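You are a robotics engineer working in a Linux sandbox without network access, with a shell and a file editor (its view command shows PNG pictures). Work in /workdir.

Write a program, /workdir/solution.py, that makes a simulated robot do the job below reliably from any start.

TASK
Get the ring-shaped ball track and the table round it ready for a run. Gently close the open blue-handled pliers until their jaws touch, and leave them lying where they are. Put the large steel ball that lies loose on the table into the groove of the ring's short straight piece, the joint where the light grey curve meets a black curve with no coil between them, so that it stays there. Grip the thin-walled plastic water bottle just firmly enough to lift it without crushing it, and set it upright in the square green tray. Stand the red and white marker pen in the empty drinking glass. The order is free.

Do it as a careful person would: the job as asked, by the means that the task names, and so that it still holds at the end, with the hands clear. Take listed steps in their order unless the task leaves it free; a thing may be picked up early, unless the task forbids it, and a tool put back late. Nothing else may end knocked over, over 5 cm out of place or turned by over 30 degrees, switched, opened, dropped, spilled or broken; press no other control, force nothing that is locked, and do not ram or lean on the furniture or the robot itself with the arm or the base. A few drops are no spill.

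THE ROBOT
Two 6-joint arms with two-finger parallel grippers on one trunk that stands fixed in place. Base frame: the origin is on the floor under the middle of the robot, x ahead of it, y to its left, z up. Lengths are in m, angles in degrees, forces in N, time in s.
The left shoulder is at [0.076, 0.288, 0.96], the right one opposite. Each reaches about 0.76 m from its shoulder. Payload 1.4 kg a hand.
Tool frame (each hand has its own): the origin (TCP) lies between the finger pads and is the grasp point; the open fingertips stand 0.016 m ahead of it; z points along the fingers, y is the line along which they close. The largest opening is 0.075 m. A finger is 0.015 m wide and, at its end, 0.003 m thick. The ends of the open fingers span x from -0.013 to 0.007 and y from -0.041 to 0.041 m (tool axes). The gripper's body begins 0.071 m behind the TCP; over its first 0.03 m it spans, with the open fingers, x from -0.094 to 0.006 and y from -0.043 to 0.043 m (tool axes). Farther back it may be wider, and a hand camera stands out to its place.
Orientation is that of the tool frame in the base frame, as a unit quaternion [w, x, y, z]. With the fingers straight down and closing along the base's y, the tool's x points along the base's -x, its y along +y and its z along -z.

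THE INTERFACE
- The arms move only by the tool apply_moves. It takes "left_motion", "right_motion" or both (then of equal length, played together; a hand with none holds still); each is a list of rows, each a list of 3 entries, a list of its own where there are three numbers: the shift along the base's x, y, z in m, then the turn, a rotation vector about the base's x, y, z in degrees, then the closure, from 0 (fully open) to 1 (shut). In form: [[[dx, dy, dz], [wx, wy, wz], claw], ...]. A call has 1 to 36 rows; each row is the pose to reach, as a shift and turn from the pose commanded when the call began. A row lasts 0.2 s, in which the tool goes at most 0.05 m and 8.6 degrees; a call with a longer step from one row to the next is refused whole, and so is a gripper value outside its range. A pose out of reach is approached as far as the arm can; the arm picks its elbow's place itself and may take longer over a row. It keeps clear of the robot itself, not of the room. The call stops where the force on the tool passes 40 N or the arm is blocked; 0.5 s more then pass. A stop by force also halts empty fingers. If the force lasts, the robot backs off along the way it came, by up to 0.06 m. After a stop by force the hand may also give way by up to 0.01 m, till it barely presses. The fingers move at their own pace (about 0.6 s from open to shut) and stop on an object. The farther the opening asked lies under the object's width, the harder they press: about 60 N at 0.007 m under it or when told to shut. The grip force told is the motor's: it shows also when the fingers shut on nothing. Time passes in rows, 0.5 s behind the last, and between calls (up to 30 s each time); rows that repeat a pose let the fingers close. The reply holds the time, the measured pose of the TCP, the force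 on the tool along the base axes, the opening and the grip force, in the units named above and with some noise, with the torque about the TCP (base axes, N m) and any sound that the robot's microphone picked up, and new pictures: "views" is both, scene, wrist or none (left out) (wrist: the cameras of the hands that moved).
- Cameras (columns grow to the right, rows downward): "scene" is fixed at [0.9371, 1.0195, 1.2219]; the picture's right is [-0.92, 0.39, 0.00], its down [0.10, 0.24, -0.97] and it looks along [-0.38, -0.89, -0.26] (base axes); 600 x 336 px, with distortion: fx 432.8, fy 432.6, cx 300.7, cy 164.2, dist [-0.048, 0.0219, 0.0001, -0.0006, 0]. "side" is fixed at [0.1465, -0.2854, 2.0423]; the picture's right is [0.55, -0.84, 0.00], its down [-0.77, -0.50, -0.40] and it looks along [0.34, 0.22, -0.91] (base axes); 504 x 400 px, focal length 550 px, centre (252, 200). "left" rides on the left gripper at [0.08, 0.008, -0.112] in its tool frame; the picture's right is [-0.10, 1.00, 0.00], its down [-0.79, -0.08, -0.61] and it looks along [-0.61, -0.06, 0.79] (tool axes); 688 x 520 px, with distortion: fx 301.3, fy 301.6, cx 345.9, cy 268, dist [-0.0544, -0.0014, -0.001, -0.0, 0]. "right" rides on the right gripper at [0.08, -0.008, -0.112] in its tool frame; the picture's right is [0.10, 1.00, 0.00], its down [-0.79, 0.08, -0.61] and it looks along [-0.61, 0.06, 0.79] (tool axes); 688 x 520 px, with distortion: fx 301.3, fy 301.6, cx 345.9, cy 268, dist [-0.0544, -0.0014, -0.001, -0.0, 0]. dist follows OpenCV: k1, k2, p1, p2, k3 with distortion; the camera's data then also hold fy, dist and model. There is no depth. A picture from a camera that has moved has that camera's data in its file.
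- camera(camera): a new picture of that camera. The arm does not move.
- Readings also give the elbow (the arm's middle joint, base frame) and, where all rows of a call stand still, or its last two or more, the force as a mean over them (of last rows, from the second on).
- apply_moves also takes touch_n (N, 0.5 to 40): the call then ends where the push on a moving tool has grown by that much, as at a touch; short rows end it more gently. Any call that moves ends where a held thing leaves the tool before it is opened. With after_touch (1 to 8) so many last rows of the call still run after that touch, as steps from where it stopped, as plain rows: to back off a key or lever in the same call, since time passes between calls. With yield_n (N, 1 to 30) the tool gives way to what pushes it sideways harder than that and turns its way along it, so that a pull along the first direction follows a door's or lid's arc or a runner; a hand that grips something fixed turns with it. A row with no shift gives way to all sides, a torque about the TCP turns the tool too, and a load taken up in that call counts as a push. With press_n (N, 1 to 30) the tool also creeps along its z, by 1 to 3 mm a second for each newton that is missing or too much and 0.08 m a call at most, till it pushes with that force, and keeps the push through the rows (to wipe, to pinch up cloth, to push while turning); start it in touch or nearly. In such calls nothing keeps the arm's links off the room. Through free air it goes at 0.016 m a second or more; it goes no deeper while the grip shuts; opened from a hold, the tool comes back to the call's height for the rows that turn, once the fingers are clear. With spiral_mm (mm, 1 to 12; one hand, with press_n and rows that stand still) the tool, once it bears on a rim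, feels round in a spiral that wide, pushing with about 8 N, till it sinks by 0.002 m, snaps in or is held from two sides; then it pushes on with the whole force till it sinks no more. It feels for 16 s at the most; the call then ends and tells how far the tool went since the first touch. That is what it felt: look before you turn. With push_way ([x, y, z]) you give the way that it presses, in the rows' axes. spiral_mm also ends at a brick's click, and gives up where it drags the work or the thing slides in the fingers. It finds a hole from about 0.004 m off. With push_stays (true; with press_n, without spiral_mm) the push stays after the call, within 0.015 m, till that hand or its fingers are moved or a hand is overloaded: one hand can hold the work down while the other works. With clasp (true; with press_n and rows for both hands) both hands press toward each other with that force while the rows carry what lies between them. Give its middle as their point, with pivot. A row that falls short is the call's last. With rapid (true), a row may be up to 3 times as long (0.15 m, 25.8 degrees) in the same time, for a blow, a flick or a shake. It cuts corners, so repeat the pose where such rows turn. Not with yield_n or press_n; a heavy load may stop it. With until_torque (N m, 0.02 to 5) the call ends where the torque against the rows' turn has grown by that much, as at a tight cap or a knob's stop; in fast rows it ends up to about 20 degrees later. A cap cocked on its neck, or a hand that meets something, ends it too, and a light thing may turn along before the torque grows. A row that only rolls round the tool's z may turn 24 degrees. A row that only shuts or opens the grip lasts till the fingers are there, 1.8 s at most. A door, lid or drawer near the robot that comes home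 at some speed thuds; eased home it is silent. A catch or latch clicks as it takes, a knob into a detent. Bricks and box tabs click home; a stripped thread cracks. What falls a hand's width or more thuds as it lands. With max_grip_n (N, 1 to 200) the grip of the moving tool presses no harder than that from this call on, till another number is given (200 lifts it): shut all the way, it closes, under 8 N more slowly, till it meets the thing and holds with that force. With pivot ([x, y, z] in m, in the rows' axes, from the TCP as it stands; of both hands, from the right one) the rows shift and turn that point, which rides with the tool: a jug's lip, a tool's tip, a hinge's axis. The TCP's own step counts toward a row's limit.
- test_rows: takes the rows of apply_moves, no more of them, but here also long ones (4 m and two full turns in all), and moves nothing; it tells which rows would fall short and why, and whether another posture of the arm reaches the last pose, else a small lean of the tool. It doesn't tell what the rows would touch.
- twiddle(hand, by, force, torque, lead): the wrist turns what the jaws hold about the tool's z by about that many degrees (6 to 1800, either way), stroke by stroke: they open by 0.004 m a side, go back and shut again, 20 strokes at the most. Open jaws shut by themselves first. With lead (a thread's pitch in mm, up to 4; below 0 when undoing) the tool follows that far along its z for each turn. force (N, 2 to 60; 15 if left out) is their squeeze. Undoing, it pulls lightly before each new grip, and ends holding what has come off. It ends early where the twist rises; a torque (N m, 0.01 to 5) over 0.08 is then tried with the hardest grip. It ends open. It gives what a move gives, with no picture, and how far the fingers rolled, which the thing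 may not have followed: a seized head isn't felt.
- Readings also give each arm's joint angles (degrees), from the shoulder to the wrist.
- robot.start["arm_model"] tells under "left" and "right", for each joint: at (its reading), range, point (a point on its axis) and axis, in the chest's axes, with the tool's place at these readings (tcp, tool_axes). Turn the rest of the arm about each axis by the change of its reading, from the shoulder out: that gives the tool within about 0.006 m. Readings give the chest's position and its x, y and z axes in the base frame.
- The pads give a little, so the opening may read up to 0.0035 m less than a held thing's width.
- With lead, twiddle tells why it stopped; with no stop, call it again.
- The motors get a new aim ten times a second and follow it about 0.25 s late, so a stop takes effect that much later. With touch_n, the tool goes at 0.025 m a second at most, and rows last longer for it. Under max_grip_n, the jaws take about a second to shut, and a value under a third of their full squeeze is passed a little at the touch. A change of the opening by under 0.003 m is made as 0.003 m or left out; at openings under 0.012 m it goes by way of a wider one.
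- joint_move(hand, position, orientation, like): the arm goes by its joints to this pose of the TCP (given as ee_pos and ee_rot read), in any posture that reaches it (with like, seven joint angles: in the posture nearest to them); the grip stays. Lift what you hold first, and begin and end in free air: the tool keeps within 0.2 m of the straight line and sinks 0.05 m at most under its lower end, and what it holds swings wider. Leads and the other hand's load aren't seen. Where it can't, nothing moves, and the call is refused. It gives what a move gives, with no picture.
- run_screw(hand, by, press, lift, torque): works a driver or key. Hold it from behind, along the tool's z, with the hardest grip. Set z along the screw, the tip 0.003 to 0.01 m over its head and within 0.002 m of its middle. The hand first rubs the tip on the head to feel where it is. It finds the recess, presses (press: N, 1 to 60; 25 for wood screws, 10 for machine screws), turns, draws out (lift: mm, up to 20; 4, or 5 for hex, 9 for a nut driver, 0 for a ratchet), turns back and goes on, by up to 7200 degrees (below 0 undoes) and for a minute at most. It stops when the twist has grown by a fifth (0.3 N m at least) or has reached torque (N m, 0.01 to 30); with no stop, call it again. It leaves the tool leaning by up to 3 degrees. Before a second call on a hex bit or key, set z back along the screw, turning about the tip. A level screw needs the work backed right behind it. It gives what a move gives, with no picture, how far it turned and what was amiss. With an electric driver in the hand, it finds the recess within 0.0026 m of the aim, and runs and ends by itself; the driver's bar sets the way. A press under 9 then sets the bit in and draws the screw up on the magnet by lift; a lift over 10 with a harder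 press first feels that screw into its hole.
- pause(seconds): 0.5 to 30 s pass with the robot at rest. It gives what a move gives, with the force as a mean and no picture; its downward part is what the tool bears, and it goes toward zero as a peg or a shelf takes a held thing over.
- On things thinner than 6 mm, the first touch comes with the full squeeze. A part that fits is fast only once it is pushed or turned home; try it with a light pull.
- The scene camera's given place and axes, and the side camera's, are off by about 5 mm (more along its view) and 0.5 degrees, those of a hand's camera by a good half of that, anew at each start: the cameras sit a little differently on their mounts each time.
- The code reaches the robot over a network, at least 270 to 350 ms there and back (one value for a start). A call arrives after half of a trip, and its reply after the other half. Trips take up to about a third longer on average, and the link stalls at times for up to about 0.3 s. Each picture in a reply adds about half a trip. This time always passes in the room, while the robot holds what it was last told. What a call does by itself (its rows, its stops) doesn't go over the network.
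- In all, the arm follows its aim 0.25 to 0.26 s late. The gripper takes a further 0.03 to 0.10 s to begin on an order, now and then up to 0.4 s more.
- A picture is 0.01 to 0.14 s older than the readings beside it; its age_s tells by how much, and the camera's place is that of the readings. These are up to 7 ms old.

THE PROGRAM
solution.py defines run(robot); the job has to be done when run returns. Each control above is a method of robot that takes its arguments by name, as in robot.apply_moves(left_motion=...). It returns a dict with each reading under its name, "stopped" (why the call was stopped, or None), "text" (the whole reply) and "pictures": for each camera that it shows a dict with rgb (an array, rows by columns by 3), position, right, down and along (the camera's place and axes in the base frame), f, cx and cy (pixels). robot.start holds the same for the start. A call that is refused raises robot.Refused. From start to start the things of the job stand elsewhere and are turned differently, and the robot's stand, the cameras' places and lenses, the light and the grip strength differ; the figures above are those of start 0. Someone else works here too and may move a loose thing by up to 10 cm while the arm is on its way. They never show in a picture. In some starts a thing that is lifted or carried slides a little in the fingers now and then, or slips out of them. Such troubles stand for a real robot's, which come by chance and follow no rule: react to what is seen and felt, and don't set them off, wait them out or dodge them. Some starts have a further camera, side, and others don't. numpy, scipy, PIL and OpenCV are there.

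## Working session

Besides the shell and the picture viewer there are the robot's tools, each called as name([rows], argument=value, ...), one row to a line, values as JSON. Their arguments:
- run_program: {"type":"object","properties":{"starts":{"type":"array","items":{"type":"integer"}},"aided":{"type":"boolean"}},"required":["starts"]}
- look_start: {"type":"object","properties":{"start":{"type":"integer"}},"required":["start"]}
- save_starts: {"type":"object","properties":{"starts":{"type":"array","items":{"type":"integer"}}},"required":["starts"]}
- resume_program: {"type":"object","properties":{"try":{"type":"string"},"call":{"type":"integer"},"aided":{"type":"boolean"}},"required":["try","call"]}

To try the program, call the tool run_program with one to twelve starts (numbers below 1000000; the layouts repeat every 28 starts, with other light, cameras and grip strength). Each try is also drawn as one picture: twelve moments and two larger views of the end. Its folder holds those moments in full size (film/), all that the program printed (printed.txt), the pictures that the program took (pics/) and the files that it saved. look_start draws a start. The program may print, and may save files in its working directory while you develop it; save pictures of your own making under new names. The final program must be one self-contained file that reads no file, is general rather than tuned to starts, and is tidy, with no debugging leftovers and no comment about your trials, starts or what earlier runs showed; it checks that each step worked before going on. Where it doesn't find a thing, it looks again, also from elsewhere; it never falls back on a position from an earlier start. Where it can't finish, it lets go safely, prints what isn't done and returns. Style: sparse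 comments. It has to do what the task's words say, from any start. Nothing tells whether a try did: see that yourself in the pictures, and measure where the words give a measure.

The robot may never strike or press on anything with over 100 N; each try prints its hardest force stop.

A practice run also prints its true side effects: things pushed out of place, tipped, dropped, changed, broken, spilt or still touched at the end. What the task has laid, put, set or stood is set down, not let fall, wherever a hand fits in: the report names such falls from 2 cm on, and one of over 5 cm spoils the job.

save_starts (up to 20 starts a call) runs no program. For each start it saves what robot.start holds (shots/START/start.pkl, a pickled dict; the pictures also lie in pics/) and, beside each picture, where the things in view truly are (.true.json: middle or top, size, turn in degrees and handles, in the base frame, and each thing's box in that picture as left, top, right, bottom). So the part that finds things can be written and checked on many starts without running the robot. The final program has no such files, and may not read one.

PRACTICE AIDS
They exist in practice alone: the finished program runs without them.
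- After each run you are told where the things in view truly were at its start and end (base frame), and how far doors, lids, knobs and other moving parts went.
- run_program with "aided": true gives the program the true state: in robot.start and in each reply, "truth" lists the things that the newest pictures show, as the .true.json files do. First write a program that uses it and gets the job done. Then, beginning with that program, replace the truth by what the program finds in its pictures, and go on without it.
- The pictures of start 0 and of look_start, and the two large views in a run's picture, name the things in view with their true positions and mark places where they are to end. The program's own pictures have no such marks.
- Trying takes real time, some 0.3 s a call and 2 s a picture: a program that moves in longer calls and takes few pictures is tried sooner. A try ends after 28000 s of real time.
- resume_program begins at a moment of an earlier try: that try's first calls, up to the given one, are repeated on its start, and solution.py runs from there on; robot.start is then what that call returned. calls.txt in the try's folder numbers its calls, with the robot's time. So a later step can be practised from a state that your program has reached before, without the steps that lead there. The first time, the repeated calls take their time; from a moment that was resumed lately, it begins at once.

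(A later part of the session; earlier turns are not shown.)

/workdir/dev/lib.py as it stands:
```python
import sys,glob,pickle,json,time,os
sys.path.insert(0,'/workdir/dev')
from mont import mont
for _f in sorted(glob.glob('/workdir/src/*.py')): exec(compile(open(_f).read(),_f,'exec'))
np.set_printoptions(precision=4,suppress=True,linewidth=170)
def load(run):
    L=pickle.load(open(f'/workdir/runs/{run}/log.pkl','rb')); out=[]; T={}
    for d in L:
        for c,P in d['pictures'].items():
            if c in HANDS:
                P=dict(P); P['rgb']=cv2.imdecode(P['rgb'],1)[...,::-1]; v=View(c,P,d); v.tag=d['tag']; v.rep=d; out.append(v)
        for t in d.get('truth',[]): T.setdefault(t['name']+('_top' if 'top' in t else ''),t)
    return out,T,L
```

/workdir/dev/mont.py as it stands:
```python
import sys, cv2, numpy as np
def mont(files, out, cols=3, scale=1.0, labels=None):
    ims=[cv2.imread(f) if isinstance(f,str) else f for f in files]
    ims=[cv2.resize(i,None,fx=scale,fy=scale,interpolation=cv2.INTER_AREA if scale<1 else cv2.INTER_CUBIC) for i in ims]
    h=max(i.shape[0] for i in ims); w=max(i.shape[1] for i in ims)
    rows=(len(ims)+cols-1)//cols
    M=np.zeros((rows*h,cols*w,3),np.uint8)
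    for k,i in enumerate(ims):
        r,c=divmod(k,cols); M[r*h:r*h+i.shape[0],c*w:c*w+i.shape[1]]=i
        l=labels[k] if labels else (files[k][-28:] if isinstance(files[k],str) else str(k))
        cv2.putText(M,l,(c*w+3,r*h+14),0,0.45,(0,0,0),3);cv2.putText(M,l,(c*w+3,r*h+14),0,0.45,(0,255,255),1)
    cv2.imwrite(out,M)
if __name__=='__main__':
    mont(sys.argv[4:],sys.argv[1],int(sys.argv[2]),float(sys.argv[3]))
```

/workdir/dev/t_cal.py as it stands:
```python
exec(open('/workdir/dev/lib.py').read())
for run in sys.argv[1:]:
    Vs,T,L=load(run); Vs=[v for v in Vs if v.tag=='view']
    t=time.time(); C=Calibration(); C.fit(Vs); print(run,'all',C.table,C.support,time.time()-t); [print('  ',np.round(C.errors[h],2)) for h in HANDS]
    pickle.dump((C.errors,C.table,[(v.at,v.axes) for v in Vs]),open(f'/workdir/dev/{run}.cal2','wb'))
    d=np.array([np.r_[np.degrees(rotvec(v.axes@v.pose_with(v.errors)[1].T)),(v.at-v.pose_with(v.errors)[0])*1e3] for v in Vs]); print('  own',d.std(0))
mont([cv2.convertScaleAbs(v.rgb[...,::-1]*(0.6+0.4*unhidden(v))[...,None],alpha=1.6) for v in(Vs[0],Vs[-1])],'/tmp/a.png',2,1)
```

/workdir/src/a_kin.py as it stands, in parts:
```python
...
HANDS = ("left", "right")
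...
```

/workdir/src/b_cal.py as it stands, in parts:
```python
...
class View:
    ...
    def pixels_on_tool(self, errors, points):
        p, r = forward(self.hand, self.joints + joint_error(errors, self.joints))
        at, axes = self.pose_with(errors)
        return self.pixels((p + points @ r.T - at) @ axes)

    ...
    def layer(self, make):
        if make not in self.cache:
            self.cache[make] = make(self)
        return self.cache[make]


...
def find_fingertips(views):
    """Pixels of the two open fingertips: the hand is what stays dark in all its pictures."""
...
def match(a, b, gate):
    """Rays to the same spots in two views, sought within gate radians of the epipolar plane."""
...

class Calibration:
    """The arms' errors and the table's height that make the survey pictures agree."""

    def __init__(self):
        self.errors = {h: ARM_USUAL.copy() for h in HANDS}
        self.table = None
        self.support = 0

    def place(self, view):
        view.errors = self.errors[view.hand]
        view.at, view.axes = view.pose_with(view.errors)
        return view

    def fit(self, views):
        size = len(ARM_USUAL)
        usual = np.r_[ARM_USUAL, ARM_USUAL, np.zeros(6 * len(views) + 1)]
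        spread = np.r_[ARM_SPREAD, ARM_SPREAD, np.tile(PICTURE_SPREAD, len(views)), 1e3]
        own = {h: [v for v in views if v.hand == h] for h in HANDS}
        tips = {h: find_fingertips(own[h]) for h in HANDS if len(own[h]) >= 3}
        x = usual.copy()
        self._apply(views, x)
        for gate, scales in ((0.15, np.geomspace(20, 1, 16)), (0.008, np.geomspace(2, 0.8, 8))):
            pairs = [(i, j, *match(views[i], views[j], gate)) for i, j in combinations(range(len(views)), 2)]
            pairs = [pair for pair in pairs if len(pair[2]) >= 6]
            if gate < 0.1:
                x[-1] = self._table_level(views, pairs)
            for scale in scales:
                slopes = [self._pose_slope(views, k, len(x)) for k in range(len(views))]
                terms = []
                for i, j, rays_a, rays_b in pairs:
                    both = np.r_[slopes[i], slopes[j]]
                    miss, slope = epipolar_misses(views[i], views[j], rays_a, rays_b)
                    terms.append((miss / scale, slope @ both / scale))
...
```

run_program(starts=[2,3,5,6,7,11,16,17,18,21], aided=true)

```text
start 2: the program ran to its end; ended at 36 s after 32 calls; force stops 0; side effects: none; picture: runs/008_start2/film.png
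truly, at the start (base frame, m): pliers handle middle [0.339, -0.009, 0.755], turned to 25.0 degrees (shut 0.0, open 30.0); large steel ball middle [0.5, 0.095, 0.759], turned -144.0 degrees; straight track groove top [0.584, 0.192, 0.791], turned -10.0 degrees; water bottle middle [0.668, -0.209, 0.856], turned -46.0 degrees; pin tray top [0.53, -0.163, 0.752], turned -135.0 degrees; marker pen middle [0.474, 0.036, 0.759], turned -46.0 degrees; rinsing glass middle [0.598, 0.04, 0.796], turned -179.0 degrees; steel ball middle [0.443, 0.376, 0.798], turned -135.0 degrees; speckled track curve middle [0.483, 0.266, 0.787], turned -135.0 degrees; taped coil middle [0.446, 0.4, 0.789], turned -98.0 degrees; coil lead middle [0.412, 0.424, 0.796]; sensor wire middle [0.51, 0.366, 0.791]; jumper wire middle [0.586, 0.385, 0.796]; jumper wire middle [0.598, 0.368, 0.799]; pin tray middle [0.53, -0.163, 0.76], turned -135.0 degrees; jumper wire middle [0.601, 0.38, 0.791]
truly, at the end (base frame, m): pliers handle middle [0.339, -0.009, 0.755], turned to 25.0 degrees (shut 0.0, open 30.0); large steel ball middle [0.5, 0.095, 0.759], turned -144.0 degrees; straight track groove top [0.584, 0.192, 0.791], turned -10.0 degrees; water bottle middle [0.668, -0.209, 0.856], turned -46.0 degrees; pin tray top [0.53, -0.163, 0.752], turned -135.0 degrees; marker pen middle [0.474, 0.036, 0.759], turned -46.0 degrees; rinsing glass middle [0.598, 0.04, 0.796], turned -179.0 degrees; coil lead middle [0.412, 0.424, 0.796]; steel ball middle [0.443, 0.376, 0.798], turned -135.0 degrees; taped coil middle [0.446, 0.4, 0.789], turned -98.0 degrees; speckled track curve middle [0.483, 0.266, 0.787], turned -135.0 degrees; charcoal track curve middle [0.525, 0.519, 0.783], turned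 -135.0 degrees; sensor wire middle [0.39, 0.597, 0.754]; sensor wire middle [0.398, 0.597, 0.755]; jumper wire middle [0.586, 0.385, 0.796]; jumper wire middle [0.598, 0.368, 0.799]
truly, parts that move: pliers handle turns from 0 (shut) to 30 (open) degrees: 25 at the start, 25 to 25 on the way, 25 at the end; tare button slides from 0 (shut) to 2 (open) mm: -0 at the start, -0 to -0 on the way, -0 at the end

start 3: the program ran to its end; ended at 40 s after 32 calls; force stops 0; side effects: none; picture: runs/008_start3/film.png
truly, at the start (base frame, m): pliers handle middle [0.445, -0.044, 0.755], turned to 25.0 degrees (shut 0.0, open 30.0); large steel ball middle [0.569, 0.059, 0.759], turned 5.0 degrees; straight track groove top [0.69, 0.156, 0.791], turned -10.0 degrees; water bottle middle [0.798, -0.12, 0.856], turned 150.0 degrees; pin tray top [0.636, -0.198, 0.752], turned -135.0 degrees; marker pen middle [0.578, -0.11, 0.759], turned -156.0 degrees; rinsing glass middle [0.703, -0.001, 0.796], turned -139.0 degrees; long-nose pliers middle [0.481, -0.014, 0.755], turned -45.0 degrees; pin tray middle [0.636, -0.198, 0.76], turned -135.0 degrees; speckled track curve middle [0.589, 0.231, 0.787], turned -135.0 degrees; coil lead middle [0.519, 0.388, 0.796]
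truly, at the end (base frame, m): pliers handle middle [0.445, -0.044, 0.755], turned to 25.0 degrees (shut 0.0, open 30.0); large steel ball middle [0.569, 0.059, 0.759], turned 5.0 degrees; straight track groove top [0.69, 0.156, 0.791], turned -10.0 degrees; water bottle middle [0.798, -0.12, 0.856], turned 150.0 degrees; pin tray top [0.636, -0.198, 0.752], turned -135.0 degrees; marker pen middle [0.578, -0.11, 0.759], turned -156.0 degrees; rinsing glass middle [0.703, -0.001, 0.796], turned -139.0 degrees; taped coil middle [0.552, 0.365, 0.789], turned -98.0 degrees; sensor wire middle [0.496, 0.562, 0.754]; sensor wire middle [0.504, 0.562, 0.755]; sensor wire middle [0.617, 0.344, 0.792]; sensor wire middle [0.616, 0.331, 0.791]; coil lead middle [0.513, 0.582, 0.752]; coil lead middle [0.524, 0.575, 0.754]; speckled track curve middle [0.589, 0.231, 0.787], turned -135.0 degrees; charcoal track curve middle [0.631, 0.483, 0.783], turned -135.0 degrees
truly, parts that move: pliers handle turns from 0 (shut) to 30 (open) degrees: 25 at the start, 25 to 25 on the way, 25 at the end

start 5: the program ran to its end; ended at 38 s after 32 calls; force stops 0; side effects: none; picture: runs/008_start5/film.png
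truly, at the start (base frame, m): pliers handle middle [0.374, 0.027, 0.755], turned to 25.0 degrees (shut 0.0, open 30.0); large steel ball middle [0.53, 0.16, 0.759], turned 2.0 degrees; straight track groove top [0.62, 0.227, 0.791], turned -10.0 degrees; water bottle middle [0.753, -0.1, 0.856], turned -116.0 degrees; pin tray top [0.566, -0.127, 0.752], turned -135.0 degrees; marker pen middle [0.506, 0.046, 0.759], turned 138.0 degrees; rinsing glass middle [0.686, 0.055, 0.796], turned -140.0 degrees; long-nose pliers middle [0.41, 0.057, 0.755], turned -45.0 degrees; speckled track curve middle [0.518, 0.301, 0.787], turned -135.0 degrees; steel ball middle [0.478, 0.411, 0.798], turned -135.0 degrees; coil lead middle [0.448, 0.459, 0.796]; taped coil middle [0.482, 0.435, 0.789], turned -98.0 degrees; sensor wire middle [0.545, 0.402, 0.791]; straight track piece middle [0.619, 0.223, 0.781], turned -10.0 degrees; pin tray middle [0.566, -0.127, 0.76], turned -135.0 degrees; sensor wire middle [0.546, 0.414, 0.792]
truly, at the end (base frame, m): pliers handle middle [0.374, 0.027, 0.755], turned to 25.0 degrees (shut 0.0, open 30.0); large steel ball middle [0.53, 0.16, 0.759], turned 2.0 degrees; straight track groove top [0.62, 0.227, 0.791], turned -10.0 degrees; water bottle middle [0.753, -0.1, 0.856], turned -116.0 degrees; pin tray top [0.566, -0.127, 0.752], turned -135.0 degrees; marker pen middle [0.506, 0.046, 0.759], turned 138.0 degrees; rinsing glass middle [0.686, 0.055, 0.796], turned -140.0 degrees; coil lead middle [0.448, 0.459, 0.796]; steel ball middle [0.478, 0.411, 0.798], turned -135.0 degrees; taped coil middle [0.482, 0.435, 0.789], turned -98.0 degrees; speckled track curve middle [0.518, 0.301, 0.787], turned -135.0 degrees; sensor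 wire middle [0.425, 0.632, 0.754]; sensor wire middle [0.433, 0.632, 0.755]; charcoal track curve middle [0.56, 0.554, 0.783], turned -135.0 degrees; jumper wire middle [0.633, 0.403, 0.799]; coil lead middle [0.454, 0.645, 0.754]
truly, parts that move: pliers handle turns from 0 (shut) to 30 (open) degrees: 25 at the start, 25 to 25 on the way, 25 at the end; tare button slides from 0 (shut) to 2 (open) mm: -0 at the start, -0 to -0 on the way, -0 at the end

start 6: the program ran to its end; ended at 37 s after 32 calls; force stops 0; side effects: none; picture: runs/008_start6/film.png
truly, at the start (base frame, m): pliers handle middle [0.445, -0.044, 0.755], turned to 25.0 degrees (shut 0.0, open 30.0); large steel ball middle [0.597, 0.08, 0.759], turned 31.0 degrees; straight track groove top [0.69, 0.157, 0.791], turned -10.0 degrees; water bottle middle [0.752, -0.082, 0.856], turned 12.0 degrees; pin tray top [0.636, -0.198, 0.752], turned -135.0 degrees; marker pen middle [0.603, -0.047, 0.759], turned 132.0 degrees; rinsing glass middle [0.672, -0.008, 0.796], turned 27.0 degrees; coil lead middle [0.518, 0.388, 0.796]; steel ball middle [0.549, 0.341, 0.798], turned -135.0 degrees; taped coil middle [0.552, 0.365, 0.789], turned -98.0 degrees; long-nose pliers middle [0.481, -0.014, 0.755], turned -45.0 degrees; speckled track curve middle [0.589, 0.231, 0.787], turned -135.0 degrees; sensor wire middle [0.495, 0.562, 0.754]; sensor wire middle [0.504, 0.562, 0.755]; coil lead middle [0.524, 0.575, 0.754]
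truly, at the end (base frame, m): pliers handle middle [0.445, -0.044, 0.755], turned to 25.0 degrees (shut 0.0, open 30.0); large steel ball middle [0.597, 0.08, 0.759], turned 31.0 degrees; straight track groove top [0.69, 0.157, 0.791], turned -10.0 degrees; water bottle middle [0.752, -0.082, 0.856], turned 12.0 degrees; pin tray top [0.636, -0.198, 0.752], turned -135.0 degrees; marker pen middle [0.603, -0.047, 0.759], turned 132.0 degrees; rinsing glass middle [0.672, -0.008, 0.796], turned 27.0 degrees; taped coil middle [0.552, 0.365, 0.789], turned -98.0 degrees; sensor wire middle [0.495, 0.562, 0.754]; sensor wire middle [0.504, 0.562, 0.755]; coil lead middle [0.513, 0.582, 0.752]; coil lead middle [0.524, 0.575, 0.754]; speckled track curve middle [0.589, 0.231, 0.787], turned -135.0 degrees; charcoal track curve middle [0.631, 0.483, 0.783], turned -135.0 degrees; jumper wire middle [0.692, 0.35, 0.796]; usb plug middle [0.669, 0.425, 0.759], turned 5.0 degrees
truly, parts that move: pliers handle turns from 0 (shut) to 30 (open) degrees: 25 at the start, 25 to 25 on the way, 25 at the end

start 7: the program ran to its end; ended at 37 s after 32 calls; force stops 0; side effects: none; picture: runs/008_start7/film.png
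truly, at the start (base frame, m): pliers handle middle [0.374, 0.027, 0.755], turned to 25.0 degrees (shut 0.0, open 30.0); large steel ball middle [0.509, 0.127, 0.759], turned -46.0 degrees; straight track groove top [0.62, 0.227, 0.791], turned -10.0 degrees; water bottle middle [0.778, -0.124, 0.856], turned -119.0 degrees; pin tray top [0.566, -0.127, 0.752], turned -135.0 degrees; marker pen middle [0.491, -0.062, 0.759], turned -156.0 degrees; rinsing glass middle [0.713, 0.027, 0.796], turned -58.0 degrees; speckled track curve middle [0.518, 0.301, 0.787], turned -135.0 degrees; steel ball middle [0.478, 0.411, 0.798], turned -135.0 degrees; taped coil middle [0.482, 0.435, 0.789], turned -98.0 degrees; coil lead middle [0.448, 0.459, 0.796]; sensor wire middle [0.545, 0.402, 0.791]; sensor wire middle [0.546, 0.414, 0.792]; straight track piece middle [0.619, 0.223, 0.781], turned -10.0 degrees; long-nose pliers middle [0.41, 0.057, 0.755], turned -45.0 degrees; jumper wire middle [0.633, 0.403, 0.799]
truly, at the end (base frame, m): pliers handle middle [0.374, 0.027, 0.755], turned to 25.0 degrees (shut 0.0, open 30.0); large steel ball middle [0.509, 0.127, 0.759], turned -46.0 degrees; straight track groove top [0.62, 0.227, 0.791], turned -10.0 degrees; water bottle middle [0.778, -0.124, 0.856], turned -119.0 degrees; pin tray top [0.566, -0.127, 0.752], turned -135.0 degrees; marker pen middle [0.491, -0.062, 0.759], turned -156.0 degrees; rinsing glass middle [0.713, 0.027, 0.796], turned -58.0 degrees; coil lead middle [0.448, 0.459, 0.796]; taped coil middle [0.482, 0.435, 0.789], turned -98.0 degrees; sensor wire middle [0.545, 0.402, 0.791]; sensor wire middle [0.546, 0.414, 0.792]; speckled track curve middle [0.518, 0.301, 0.787], turned -135.0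 degrees; sensor wire middle [0.425, 0.632, 0.754]; sensor wire middle [0.433, 0.632, 0.755]; charcoal track curve middle [0.56, 0.554, 0.783], turned -135.0 degrees; jumper wire middle [0.633, 0.403, 0.799]
truly, parts that move: pliers handle turns from 0 (shut) to 30 (open) degrees: 25 at the start, 25 to 25 on the way, 25 at the end; tare button slides from 0 (shut) to 2 (open) mm: -0 at the start, -0 to -0 on the way, -0 at the end

start 11: the program ran to its end; ended at 36 s after 32 calls; force stops 0; side effects: none; picture: runs/008_start11/film.png
truly, at the start (base frame, m): pliers handle middle [0.409, -0.009, 0.755], turned to 25.0 degrees (shut 0.0, open 30.0); large steel ball middle [0.555, 0.078, 0.759], turned 83.0 degrees; straight track groove top [0.655, 0.192, 0.791], turned -10.0 degrees; water bottle middle [0.766, -0.149, 0.856], turned 95.0 degrees; pin tray top [0.601, -0.163, 0.752], turned -135.0 degrees; marker pen middle [0.506, -0.107, 0.759], turned 44.0 degrees; rinsing glass middle [0.769, 0.001, 0.796], turned 33.0 degrees; coil lead middle [0.483, 0.424, 0.796]; taped coil middle [0.517, 0.4, 0.789], turned -98.0 degrees; speckled track curve middle [0.554, 0.266, 0.787], turned -135.0 degrees; sensor wire middle [0.581, 0.366, 0.791]; sensor wire middle [0.581, 0.379, 0.792]; pin tray middle [0.601, -0.163, 0.76], turned -135.0 degrees; jumper wire middle [0.656, 0.385, 0.796]; jumper wire middle [0.669, 0.368, 0.799]; long-nose pliers middle [0.446, 0.021, 0.755], turned -45.0 degrees
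truly, at the end (base frame, m): pliers handle middle [0.409, -0.009, 0.755], turned to 25.0 degrees (shut 0.0, open 30.0); large steel ball middle [0.555, 0.078, 0.759], turned 83.0 degrees; straight track groove top [0.655, 0.192, 0.791], turned -10.0 degrees; water bottle middle [0.766, -0.149, 0.856], turned 95.0 degrees; pin tray top [0.601, -0.163, 0.752], turned -135.0 degrees; marker pen middle [0.506, -0.107, 0.759], turned 44.0 degrees; rinsing glass middle [0.769, 0.001, 0.796], turned 33.0 degrees; coil lead middle [0.483, 0.424, 0.796]; taped coil middle [0.517, 0.4, 0.789], turned -98.0 degrees; sensor wire middle [0.581, 0.379, 0.792]; sensor wire middle [0.581, 0.366, 0.791]; speckled track curve middle [0.554, 0.266, 0.787], turned -135.0 degrees; sensor wire middle [0.46, 0.597, 0.754]; sensor wire middle [0.468, 0.597, 0.755]; coil lead middle [0.489, 0.61, 0.754]; coil lead middle [0.478, 0.617, 0.752]
truly, parts that move: pliers handle turns from 0 (shut) to 30 (open) degrees: 25 at the start, 25 to 25 on the way, 25 at the end

start 16: the program ran to its end; ended at 38 s after 32 calls; force stops 0; side effects: none; picture: runs/008_start16/film.png
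truly, at the start (base frame, m): pliers handle middle [0.374, 0.027, 0.755], turned to 25.0 degrees (shut 0.0, open 30.0); large steel ball middle [0.532, 0.122, 0.759], turned -52.0 degrees; straight track groove top [0.62, 0.227, 0.791], turned -10.0 degrees; water bottle middle [0.754, 0.022, 0.856], turned 172.0 degrees; pin tray top [0.566, -0.127, 0.752], turned -135.0 degrees; marker pen middle [0.465, -0.059, 0.759], turned 28.0 degrees; rinsing glass middle [0.573, 0.06, 0.796], turned -127.0 degrees; pin tray middle [0.566, -0.127, 0.76], turned -135.0 degrees; long-nose pliers middle [0.41, 0.057, 0.755], turned -45.0 degrees; speckled track curve middle [0.518, 0.301, 0.787], turned -135.0 degrees; steel ball middle [0.478, 0.411, 0.798], turned -135.0 degrees; coil lead middle [0.448, 0.459, 0.796]; taped coil middle [0.482, 0.435, 0.789], turned -98.0 degrees; sensor wire middle [0.545, 0.402, 0.791]; straight track piece middle [0.619, 0.223, 0.781], turned -10.0 degrees; sensor wire middle [0.546, 0.414, 0.792]
truly, at the end (base frame, m): pliers handle middle [0.374, 0.027, 0.755], turned to 25.0 degrees (shut 0.0, open 30.0); large steel ball middle [0.532, 0.122, 0.759], turned -52.0 degrees; straight track groove top [0.62, 0.227, 0.791], turned -10.0 degrees; water bottle middle [0.754, 0.022, 0.856], turned 172.0 degrees; pin tray top [0.566, -0.127, 0.752], turned -135.0 degrees; marker pen middle [0.465, -0.059, 0.759], turned 28.0 degrees; rinsing glass middle [0.573, 0.06, 0.796], turned -127.0 degrees; coil lead middle [0.448, 0.459, 0.796]; steel ball middle [0.478, 0.411, 0.798], turned -135.0 degrees; taped coil middle [0.482, 0.435, 0.789], turned -98.0 degrees; sensor wire middle [0.545, 0.402, 0.791]; sensor wire middle [0.546,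 0.414, 0.792]; speckled track curve middle [0.518, 0.301, 0.787], turned -135.0 degrees; sensor wire middle [0.425, 0.632, 0.754]; sensor wire middle [0.433, 0.632, 0.755]; jumper wire middle [0.621, 0.421, 0.796]
truly, parts that move: pliers handle turns from 0 (shut) to 30 (open) degrees: 25 at the start, 25 to 25 on the way, 25 at the end; tare button slides from 0 (shut) to 2 (open) mm: -0 at the start, -0 to -0 on the way, -0 at the end

start 17: the program ran to its end; ended at 35 s after 32 calls; force stops 0; side effects: none; picture: runs/008_start17/film.png
truly, at the start (base frame, m): pliers handle middle [0.409, -0.009, 0.755], turned to 25.0 degrees (shut 0.0, open 30.0); large steel ball middle [0.544, 0.095, 0.759], turned -75.0 degrees; straight track groove top [0.655, 0.192, 0.791], turned -10.0 degrees; water bottle middle [0.81, -0.175, 0.856], turned 51.0 degrees; pin tray top [0.601, -0.163, 0.752], turned -135.0 degrees; marker pen middle [0.59, -0.044, 0.759], turned -42.0 degrees; rinsing glass middle [0.727, 0.006, 0.796], turned 103.0 degrees; steel ball middle [0.514, 0.376, 0.798], turned -135.0 degrees; coil lead middle [0.483, 0.424, 0.796]; taped coil middle [0.517, 0.4, 0.789], turned -98.0 degrees; speckled track curve middle [0.554, 0.266, 0.787], turned -135.0 degrees; pin tray middle [0.601, -0.163, 0.76], turned -135.0 degrees; jumper wire middle [0.656, 0.385, 0.796]; jumper wire middle [0.669, 0.368, 0.799]; controller board middle [0.638, 0.407, 0.757], turned 5.0 degrees; long-nose pliers middle [0.446, 0.021, 0.755], turned -45.0 degrees
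truly, at the end (base frame, m): pliers handle middle [0.409, -0.009, 0.755], turned to 25.0 degrees (shut 0.0, open 30.0); large steel ball middle [0.544, 0.095, 0.759], turned -75.0 degrees; straight track groove top [0.655, 0.192, 0.791], turned -10.0 degrees; water bottle middle [0.81, -0.175, 0.856], turned 51.0 degrees; pin tray top [0.601, -0.163, 0.752], turned -135.0 degrees; marker pen middle [0.59, -0.044, 0.759], turned -42.0 degrees; rinsing glass middle [0.727, 0.006, 0.796], turned 103.0 degrees; coil lead middle [0.483, 0.424, 0.796]; steel ball middle [0.514, 0.376, 0.798], turned -135.0 degrees; taped coil middle [0.517, 0.4, 0.789], turned -98.0 degrees; speckled track curve middle [0.554, 0.266, 0.787], turned -135.0 degrees; sensor wire middle [0.46, 0.597, 0.754]; sensor wire middle [0.468, 0.597, 0.755]; coil lead middle [0.489, 0.61, 0.754]; coil lead middle [0.478, 0.617, 0.752]; charcoal track curve middle [0.596, 0.519, 0.783], turned -135.0 degrees
truly, parts that move: pliers handle turns from 0 (shut) to 30 (open) degrees: 25 at the start, 25 to 25 on the way, 25 at the end

start 18: the program ran to its end; ended at 39 s after 32 calls; force stops 0; side effects: none; picture: runs/008_start18/film.png
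truly, at the start (base frame, m): pliers handle middle [0.409, -0.009, 0.755], turned to 25.0 degrees (shut 0.0, open 30.0); large steel ball middle [0.554, 0.071, 0.759], turned 120.0 degrees; straight track groove top [0.655, 0.192, 0.791], turned -10.0 degrees; water bottle middle [0.739, -0.131, 0.856], turned 170.0 degrees; pin tray top [0.601, -0.163, 0.752], turned -135.0 degrees; marker pen middle [0.577, -0.061, 0.759], turned 44.0 degrees; rinsing glass middle [0.776, -0.006, 0.796], turned 155.0 degrees; long-nose pliers middle [0.446, 0.021, 0.755], turned -45.0 degrees; speckled track curve middle [0.554, 0.266, 0.787], turned -135.0 degrees; pin tray middle [0.601, -0.163, 0.76], turned -135.0 degrees
truly, at the end (base frame, m): pliers handle middle [0.409, -0.009, 0.755], turned to 25.0 degrees (shut 0.0, open 30.0); large steel ball middle [0.554, 0.071, 0.759], turned 120.0 degrees; straight track groove top [0.655, 0.192, 0.791], turned -10.0 degrees; water bottle middle [0.739, -0.131, 0.856], turned 170.0 degrees; pin tray top [0.601, -0.163, 0.752], turned -135.0 degrees; marker pen middle [0.577, -0.061, 0.759], turned 44.0 degrees; rinsing glass middle [0.776, -0.006, 0.796], turned 155.0 degrees; coil lead middle [0.483, 0.424, 0.796]; taped coil middle [0.517, 0.4, 0.789], turned -98.0 degrees; sensor wire middle [0.581, 0.379, 0.792]; sensor wire middle [0.581, 0.366, 0.791]; speckled track curve middle [0.554, 0.266, 0.787], turned -135.0 degrees; sensor wire middle [0.46, 0.597, 0.754]; sensor wire middle [0.468, 0.597, 0.755]; coil lead middle [0.489, 0.61, 0.754]; coil lead middle [0.478, 0.617, 0.752]
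truly, parts that move: pliers handle turns from 0 (shut) to 30 (open) degrees: 25 at the start, 25 to 25 on the way, 25 at the end

start 21: the program ran to its end; ended at 36 s after 32 calls; force stops 0; side effects: none; picture: runs/008_start21/film.png
truly, at the start (base frame, m): pliers handle middle [0.409, -0.009, 0.755], turned to 25.0 degrees (shut 0.0, open 30.0); large steel ball middle [0.542, 0.092, 0.759], turned -178.0 degrees; straight track groove top [0.655, 0.192, 0.791], turned -10.0 degrees; water bottle middle [0.772, 0.001, 0.856], turned 172.0 degrees; pin tray top [0.601, -0.163, 0.752], turned -135.0 degrees; marker pen middle [0.516, -0.064, 0.759], turned -135.0 degrees; rinsing glass middle [0.631, 0.052, 0.796], turned 21.0 degrees; pin tray middle [0.601, -0.163, 0.76], turned -135.0 degrees; long-nose pliers middle [0.446, 0.021, 0.755], turned -45.0 degrees; speckled track curve middle [0.554, 0.266, 0.787], turned -135.0 degrees; steel ball middle [0.514, 0.376, 0.798], turned -135.0 degrees
truly, at the end (base frame, m): pliers handle middle [0.409, -0.009, 0.755], turned to 25.0 degrees (shut 0.0, open 30.0); large steel ball middle [0.542, 0.092, 0.759], turned -178.0 degrees; straight track groove top [0.655, 0.192, 0.791], turned -10.0 degrees; water bottle middle [0.772, 0.001, 0.856], turned 172.0 degrees; pin tray top [0.601, -0.163, 0.752], turned -135.0 degrees; marker pen middle [0.516, -0.064, 0.759], turned -135.0 degrees; rinsing glass middle [0.631, 0.052, 0.796], turned 21.0 degrees; steel ball middle [0.514, 0.376, 0.798], turned -135.0 degrees; taped coil middle [0.517, 0.4, 0.789], turned -98.0 degrees; sensor wire middle [0.581, 0.379, 0.792]; sensor wire middle [0.581, 0.366, 0.791]; speckled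 track curve middle [0.554, 0.266, 0.787], turned -135.0 degrees; sensor wire middle [0.46, 0.597, 0.754]; sensor wire middle [0.468, 0.597, 0.755]; coil lead middle [0.489, 0.61, 0.754]; coil lead middle [0.478, 0.617, 0.752]
truly, parts that move: pliers handle turns from 0 (shut) to 30 (open) degrees: 25 at the start, 25 to 25 on the way, 25 at the end
```

```bash
cd /workdir
cat >> dev/lib.py <<'E'
def scene(run):
    Vs,T,L=load(run); Vs=[v for v in Vs if v.tag=='view']; E,table,P=pickle.load(open(f'/workdir/dev/{run}.cal2','rb'))
    for v,(a,r) in zip(Vs,P): v.at,v.axes,v.errors=a,r,E[v.hand]
    return Vs,T,table
RUNS=['006_start0']+[f'008_start{n}' for n in (2,3,5,6,7,11,16,17,18,21)]
E
export OMP_NUM_THREADS=1; (python dev/t_cal.py 006_start0 008_start{2,3,5,6,7} > /tmp/c1.txt &) ; python dev/t_cal.py 008_start{11,16,17,18,21} > /tmp/c2.txt; sleep 12; cat /tmp/c1.txt /tmp/c2.txt
```

```text
006_start0 all 0.7458622513394723 882.0050085194758 7.249135971069336
   [ 1.21  0.16  0.37  0.41 -0.43  5.85 -0.24 -0.27 -0.32  0.29 -1.   -1.26  0.04  0.07  0.27]
   [ 0.88  0.18 -0.3  -1.56 -1.34 -2.68  0.43 -0.14 -0.13 -2.05  2.35  3.42  0.05  0.02  0.33]
  own [0.1039 0.0989 0.1494 0.4162 0.4994 0.2446]
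008_start2 all 0.743697188410549 1367.3230414670118 6.874505519866943
   [-0.93  0.1   0.78 -2.   -0.9   0.67  0.19 -0.1  -0.25 -2.08 -0.44  3.93  0.03  0.04  0.2 ]
   [-0.97  0.32  0.4   0.7  -1.56  0.93  0.18 -0.27 -0.08 -1.25  0.68  3.69  0.04  0.07  0.21]
  own [0.096  0.0787 0.1542 0.3038 0.4367 0.3338]
008_start3 all 0.7527177251092754 252.3223546429474 7.351987600326538
   [-1.6  -0.17 -0.87  2.65  0.4  -3.19 -0.16 -0.06  0.08  2.06  1.58  1.03  0.05  0.03  0.36]
   [-2.48  1.9  -1.53 10.21  2.34  1.44 -0.19  0.52 -0.6  -7.97 -4.9  -0.65  0.21 -0.29 -0.2 ]
  own [0.1458 0.1844 0.0977 0.5038 0.2749 0.6255]
008_start5 all 0.7394849297300591 1271.8875351828437 7.115290403366089
   [ 0.68  0.57  0.73 -0.01  1.74 -4.    0.07 -0.14 -0.84  4.32 -2.78 -2.78  0.01  0.11  0.28]
   [ 0.87  0.33  0.87 -2.58  0.56  0.36  0.17  0.12 -0.17 -2.02  1.07  3.79  0.04  0.03  0.19]
  own [0.0896 0.0691 0.1468 0.3164 0.487  0.4035]
008_start6 all 0.7352584469067631 829.692952775833 7.452654123306274
   [-0.31  0.56  0.78 -4.77 -1.6   2.24 -0.09 -0.16  0.37 -2.06  3.85  2.32  0.03  0.06  0.12]
   [-0.8   0.65  0.75 -2.85 -0.7   4.5  -0.06 -0.38 -0.06  4.22  1.97 -1.29  0.05  0.03  0.18]
  own [0.0845 0.0731 0.1417 0.4321 0.28   0.3845]
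008_start7 all 0.7358018958422207 789.2303701811786 6.53972601890564
   [ 1.46  0.92  0.96  1.79  1.91 -2.57  0.26 -0.35 -0.06  4.91 -2.27  2.1   0.03  0.12  0.22]
   [ 2.12  0.65  0.3  -2.38 -1.11  0.79 -0.   -0.16 -0.06  4.53 -3.52 -4.21  0.04  0.06  0.26]
  own [0.0664 0.0939 0.1286 0.3385 0.3353 0.4327]
008_start11 all 0.7396941053167335 850.2367802053789 7.497629880905151
   [-0.12  0.09  0.12 -2.55  0.58  1.28 -0.29 -0.16 -0.28  3.4  -2.49 -1.58  0.02  0.16  0.38]
   [-0.05  0.14  0.81 -1.81 -1.11  3.24  0.07 -0.24 -0.04  0.44  1.01 -1.03  0.04  0.04  0.26]
  own [0.1112 0.0904 0.1378 0.4588 0.5189 0.4306]
008_start16 all 0.7454487385902446 1066.6571558504058 7.846298933029175
   [-0.19  0.02  0.68 -0.51  1.01 -0.7   0.09 -0.45 -0.1  -2.19 -2.68 -1.9   0.02  0.05  0.21]
   [ 0.09  0.07  0.11 -0.89 -0.07  0.95 -0.01  0.11 -0.29  0.18  1.37  0.88  0.04  0.04  0.26]
  own [0.073  0.0651 0.1269 0.3473 0.3082 0.3285]
008_start17 all 0.7397373157711084 761.1115413018866 6.959608793258667
   [ 1.97 -0.02  1.17 -0.11  0.52 -3.55 -0.18 -0.25 -0.59  3.36 -3.16  0.54  0.02  0.14  0.29]
   [ 1.26  0.29 -0.19 -3.22  0.04 -3.34 -0.22  0.04 -0.13 -2.89  0.97  6.61  0.04  0.06  0.32]
  own [0.0953 0.083  0.1206 0.3204 0.5486 0.3429]
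008_start18 all 0.7373672762162247 973.1395730577548 7.226808547973633
   [-0.34  0.68  0.2  -3.19 -2.33 -2.18 -0.29  0.01  0.35  0.75  0.06  1.4   0.03  0.08  0.22]
   [-0.24  0.35  0.65 -0.64 -3.65 -0.56 -0.05 -0.15 -0.24 -0.89  2.11  0.38  0.04  0.1   0.26]
  own [0.08   0.0751 0.0942 0.5503 0.4046 0.4065]
008_start21 all 0.7431601088060671 649.7773442549394 7.246410131454468
   [-0.54 -0.24  0.39 -0.51 -0.82  1.47 -0.04 -0.29 -0.25  0.16 -3.47  5.19  0.04  0.12  0.33]
   [-0.92  0.36  0.2   2.69 -1.67  0.52 -0.07 -0.26  0.12  2.13  2.34  1.92  0.04  0.06  0.26]
  own [0.1021 0.077  0.1192 0.3458 0.548  0.3068]
```

```bash
cd /workdir; cat > /tmp/v.py <<'E'
exec(open('/workdir/dev/lib.py').read())
Vs,T,L=load('008_start3'); Vs=[v for v in Vs if v.tag=='view']
mont([v.rgb[...,::-1] for v in Vs[5:13]],'/tmp/a.png',4,0.62)
C=Calibration(); [C.place(v) for v in Vs]
print([len(v.layer(features)[0]) for v in Vs])
M=np.zeros((14,14),int)
for i,j in combinations(range(14),2): M[i,j]=len(match(Vs[i],Vs[j],0.15)[0])
print(M)
for h in HANDS: print(find_fingertips([v for v in Vs if v.hand==h]))
E
OMP_NUM_THREADS=1 python /tmp/v.py
```

```text
[1912, 1863, 1877, 1963, 1762, 1907, 1822, 1831, 1840, 1747, 1910, 2017, 1830, 1842]
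[[  0 130  70  46  72 170 118 101  27  25  70  50  50  46]
 [  0   0 188  29  37 254 100  66   0  20  70  38 156  58]
 [  0   0   0  22  28 158 147  29  35  25  93  27 138  71]
 [  0   0   0   0  65  38  61  40  20  22  19  62  32  48]
 [  0   0   0   0   0  42  79  53  24  21  43  84  37  48]
 [  0   0   0   0   0   0 256  76  44  23 148  67 127  91]
 [  0   0   0   0   0   0   0  29  24  11 146  45 126 165]
 [  0   0   0   0   0   0   0   0  63  34  42  66  88  92]
 [  0   0   0   0   0   0   0   0   0  35  14  45 126  53]
 [  0   0   0   0   0   0   0   0   0   0  14  21  26  27]
 [  0   0   0   0   0   0   0   0   0   0   0  65  67  78]
 [  0   0   0   0   0   0   0   0   0   0   0   0  54 101]
 [  0   0   0   0   0   0   0   0   0   0   0   0   0 129]
 [  0   0   0   0   0   0   0   0   0   0   0   0   0   0]]
[[263.729  243.1487]
 [424.3116 228.9056]]
[[267.1161 218.6632]
 [429.6449 232.9819]]
```

View /tmp/a.png

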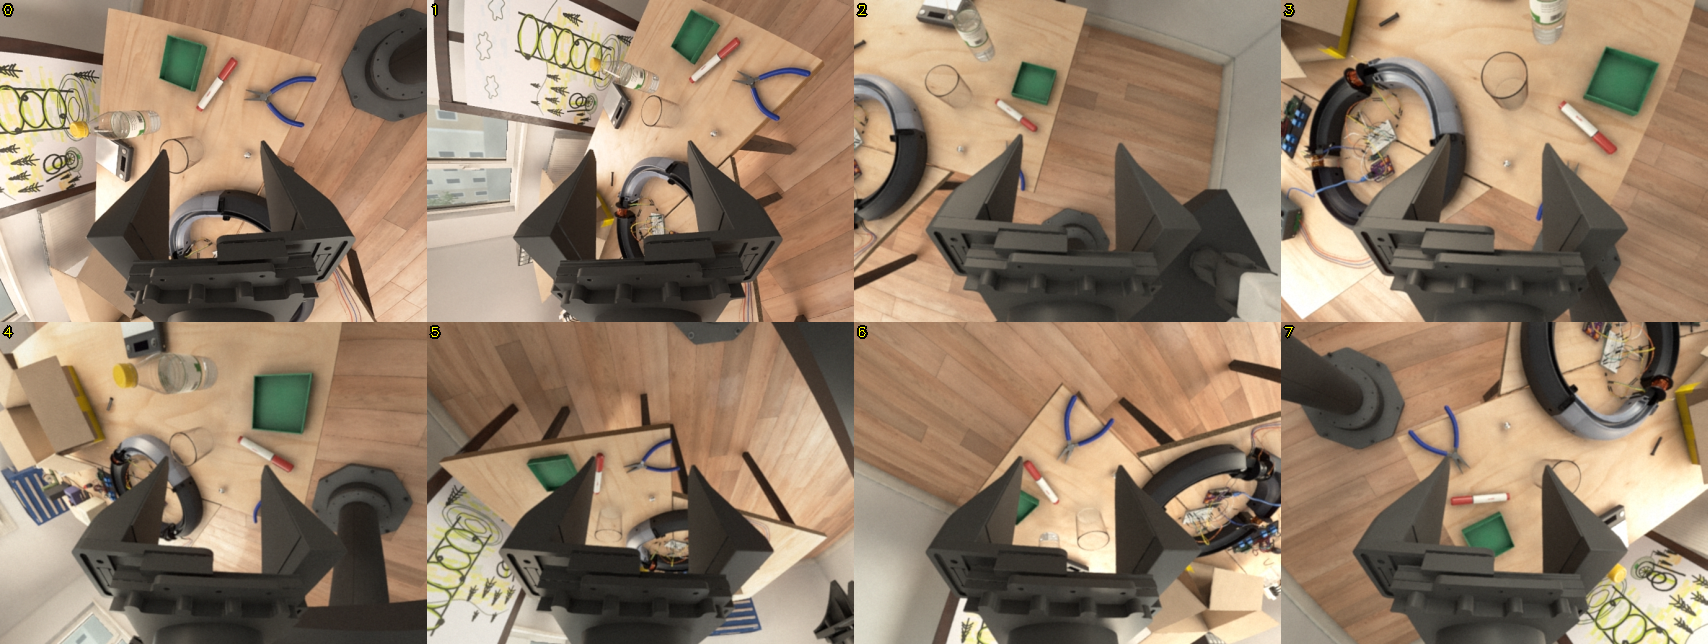

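```bash
cd /workdir; cat > /tmp/v.py <<'E'
exec(open('/workdir/dev/lib.py').read())
ims=[];lab=[]
for run in RUNS:
    Vs,T,L=load(run); Vs=[v for v in Vs if v.tag=='view']
    for h in HANDS:
        own=[v for v in Vs if v.hand==h]; tips=find_fingertips(own); g=own[0].pixels_on_tool(ARM_USUAL,FINGERTIPS)
        print(run,h,(tips-g).ravel().round(1))
        st=np.percentile([v.rgb.max(2) for v in own],70,axis=0).astype(np.uint8)
        for t in tips:
            x,y=np.round(t).astype(int)-[20,16]; im=cv2.cvtColor(cv2.resize(st[y:y+40,x:x+40],None,fx=5,fy=5,interpolation=cv2.INTER_CUBIC),cv2.COLOR_GRAY2BGR)
            cv2.circle(im,tuple(np.round((t-[x,y]+.5)*5-.5).astype(int)),2,(0,0,255),-1); ims.append(im); lab.append(run[-7:]+h[0])
mont(ims,'/tmp/a.png',8,1,lab)
E
OMP_NUM_THREADS=1 python /tmp/v.py
```

```text
006_start0 left [ 1.7 -1.4 -0.4 -2.2]
006_start0 right [-4.6 -0.6 -0.7  0.3]
008_start2 left [-1.1  0.3  3.4 -0. ]
008_start2 right [-2.2  0.8  1.4  1.1]
008_start3 left [-2.8  5.5 -3.8  5.2]
008_start3 right [  6.7 -13.3   9.8 -10.1]
008_start5 left [7.7 3.  2.6 5. ]
008_start5 right [-3.7  0.9  0.2  2.2]
008_start6 left [-9.1 -0.7 -7.2 -1.5]
008_start6 right [-2.8  4.7 -7.2  4. ]
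008_start7 left [7.9 8.8 5.5 9.5]
008_start7 right [9.8 4.2 2.4 3.3]
008_start11 left [5.9 4.2 1.9 4.2]
008_start11 right [-0.7 -0.8 -3.1 -0.9]
008_start16 left [ 5.7 -8.4  5.3 -9.1]
008_start16 right [-3.6  2.1 -3.5  2.4]
008_start17 left [6.4 5.4 3.8 6.3]
008_start17 right [-6.9  1.9  1.   2.4]
008_start18 left [-0.3  4.1 -1.3  4. ]
008_start18 right [-5.4 -2.5 -4.9 -1.4]
008_start21 left [4.9 5.  9.  4.2]
008_start21 right [-5.1  5.  -5.5  4.6]
```

View /tmp/a.png

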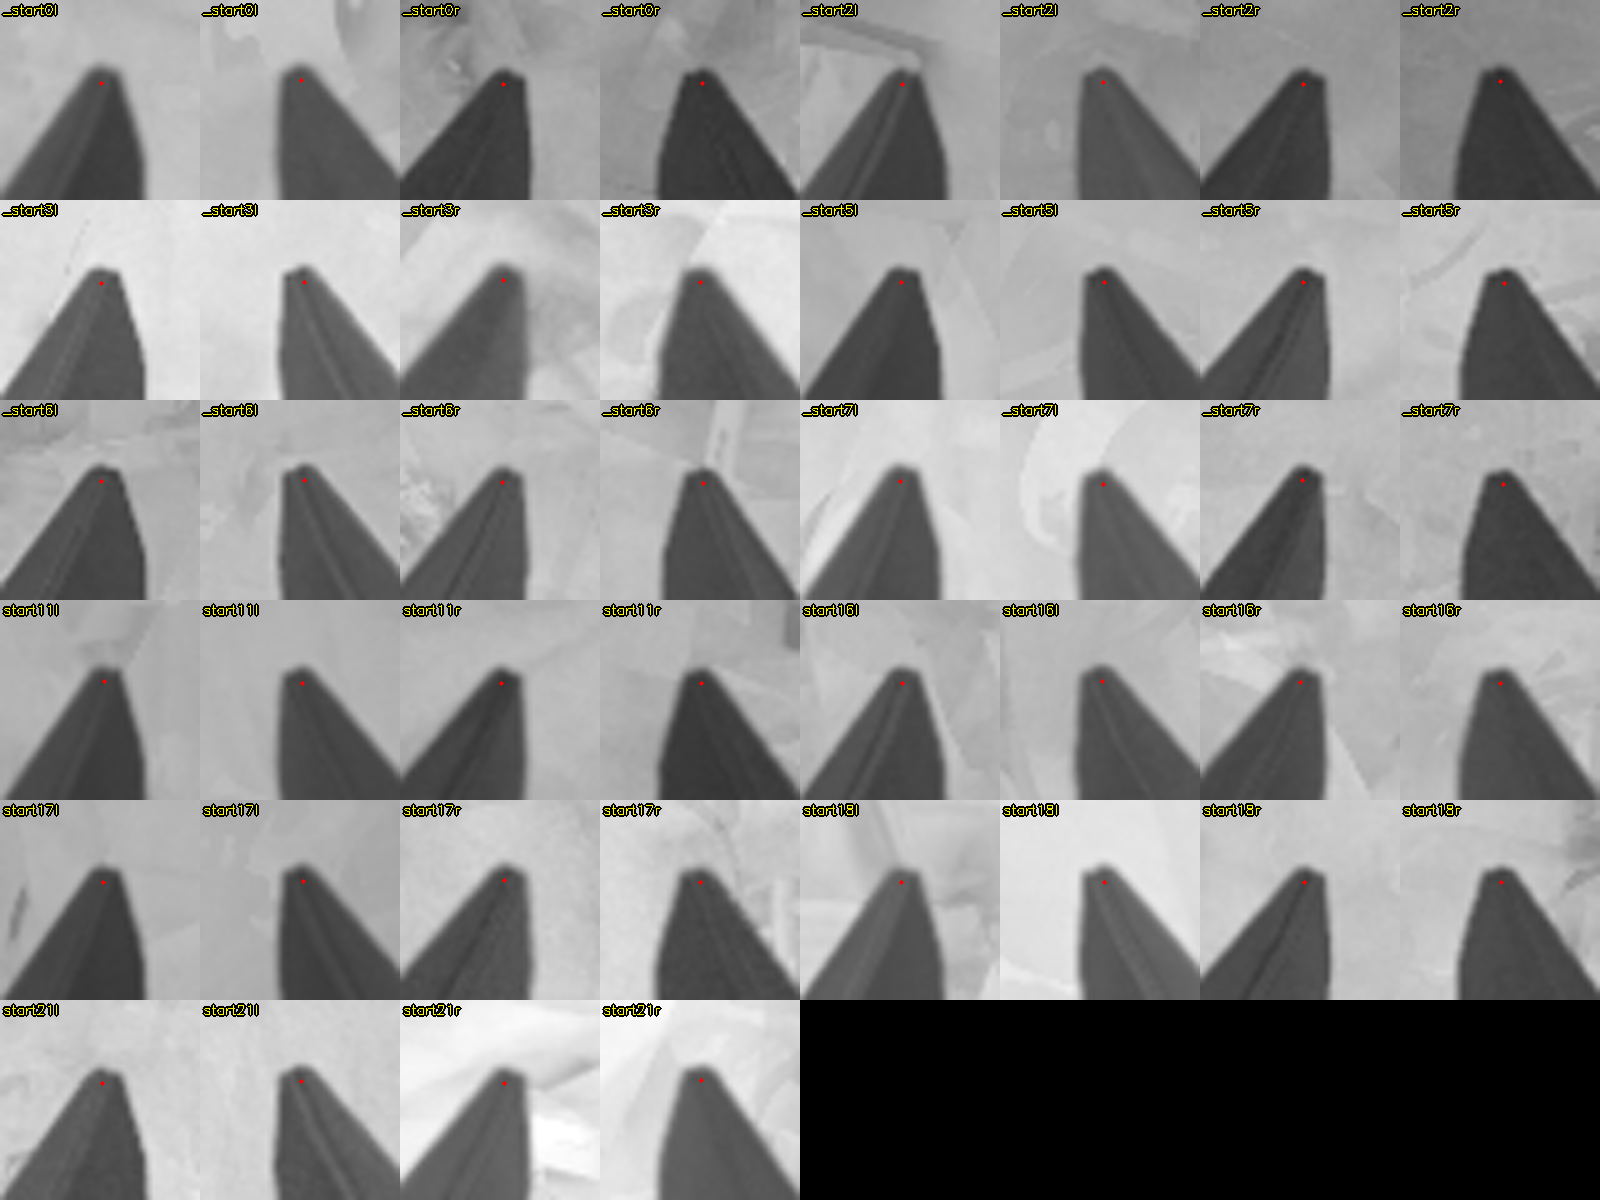

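```bash
cd /workdir; cat > /tmp/v.py <<'E'
exec(open('/workdir/dev/lib.py').read())
src=open('/workdir/src/b_cal.py').read()
Vs,T,L=load('008_start3'); Vs=[v for v in Vs if v.tag=='view']
for rep in ["((0.15, np.geomspace(40, 1, 30)), (0.008, np.geomspace(2, 0.8, 8)))","((0.25, np.geomspace(40, 3, 16)), (0.04, np.geomspace(6, 1, 10)), (0.008, np.geomspace(2, 0.8, 8)))"]:
    s=src[src.index('class Calibration'):].replace("((0.15, np.geomspace(20, 1, 16)), (0.008, np.geomspace(2, 0.8, 8)))",rep).replace('gate < 0.1','gate < 0.01')
    exec(s); t=time.time(); C=Calibration(); C.fit(Vs); print(C.table,C.support,time.time()-t); [print('  ',np.round(C.errors[h],2)) for h in HANDS]
E
OMP_NUM_THREADS=1 python /tmp/v.py
```

```text
0.7527083438789527 254.56015324023173 7.695423603057861
   [-1.6  -0.17 -0.91  2.69  0.4  -3.2  -0.16 -0.06  0.08  2.05  1.58  1.02  0.05  0.03  0.36]
   [-2.45  1.92 -1.59 10.36  2.32  1.4  -0.2   0.52 -0.62 -8.06 -4.92 -0.56  0.21 -0.3  -0.21]
0.75199886912324 265.1349366309555 8.123834371566772
   [-1.67 -0.21 -0.86  2.72  0.39 -3.22 -0.17 -0.06  0.07  2.18  1.57  0.91  0.05  0.03  0.35]
   [-2.44  1.7  -1.68 10.6   2.32  1.31 -0.22  0.46 -0.7  -8.02 -5.01 -0.41  0.22 -0.29 -0.15]
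```

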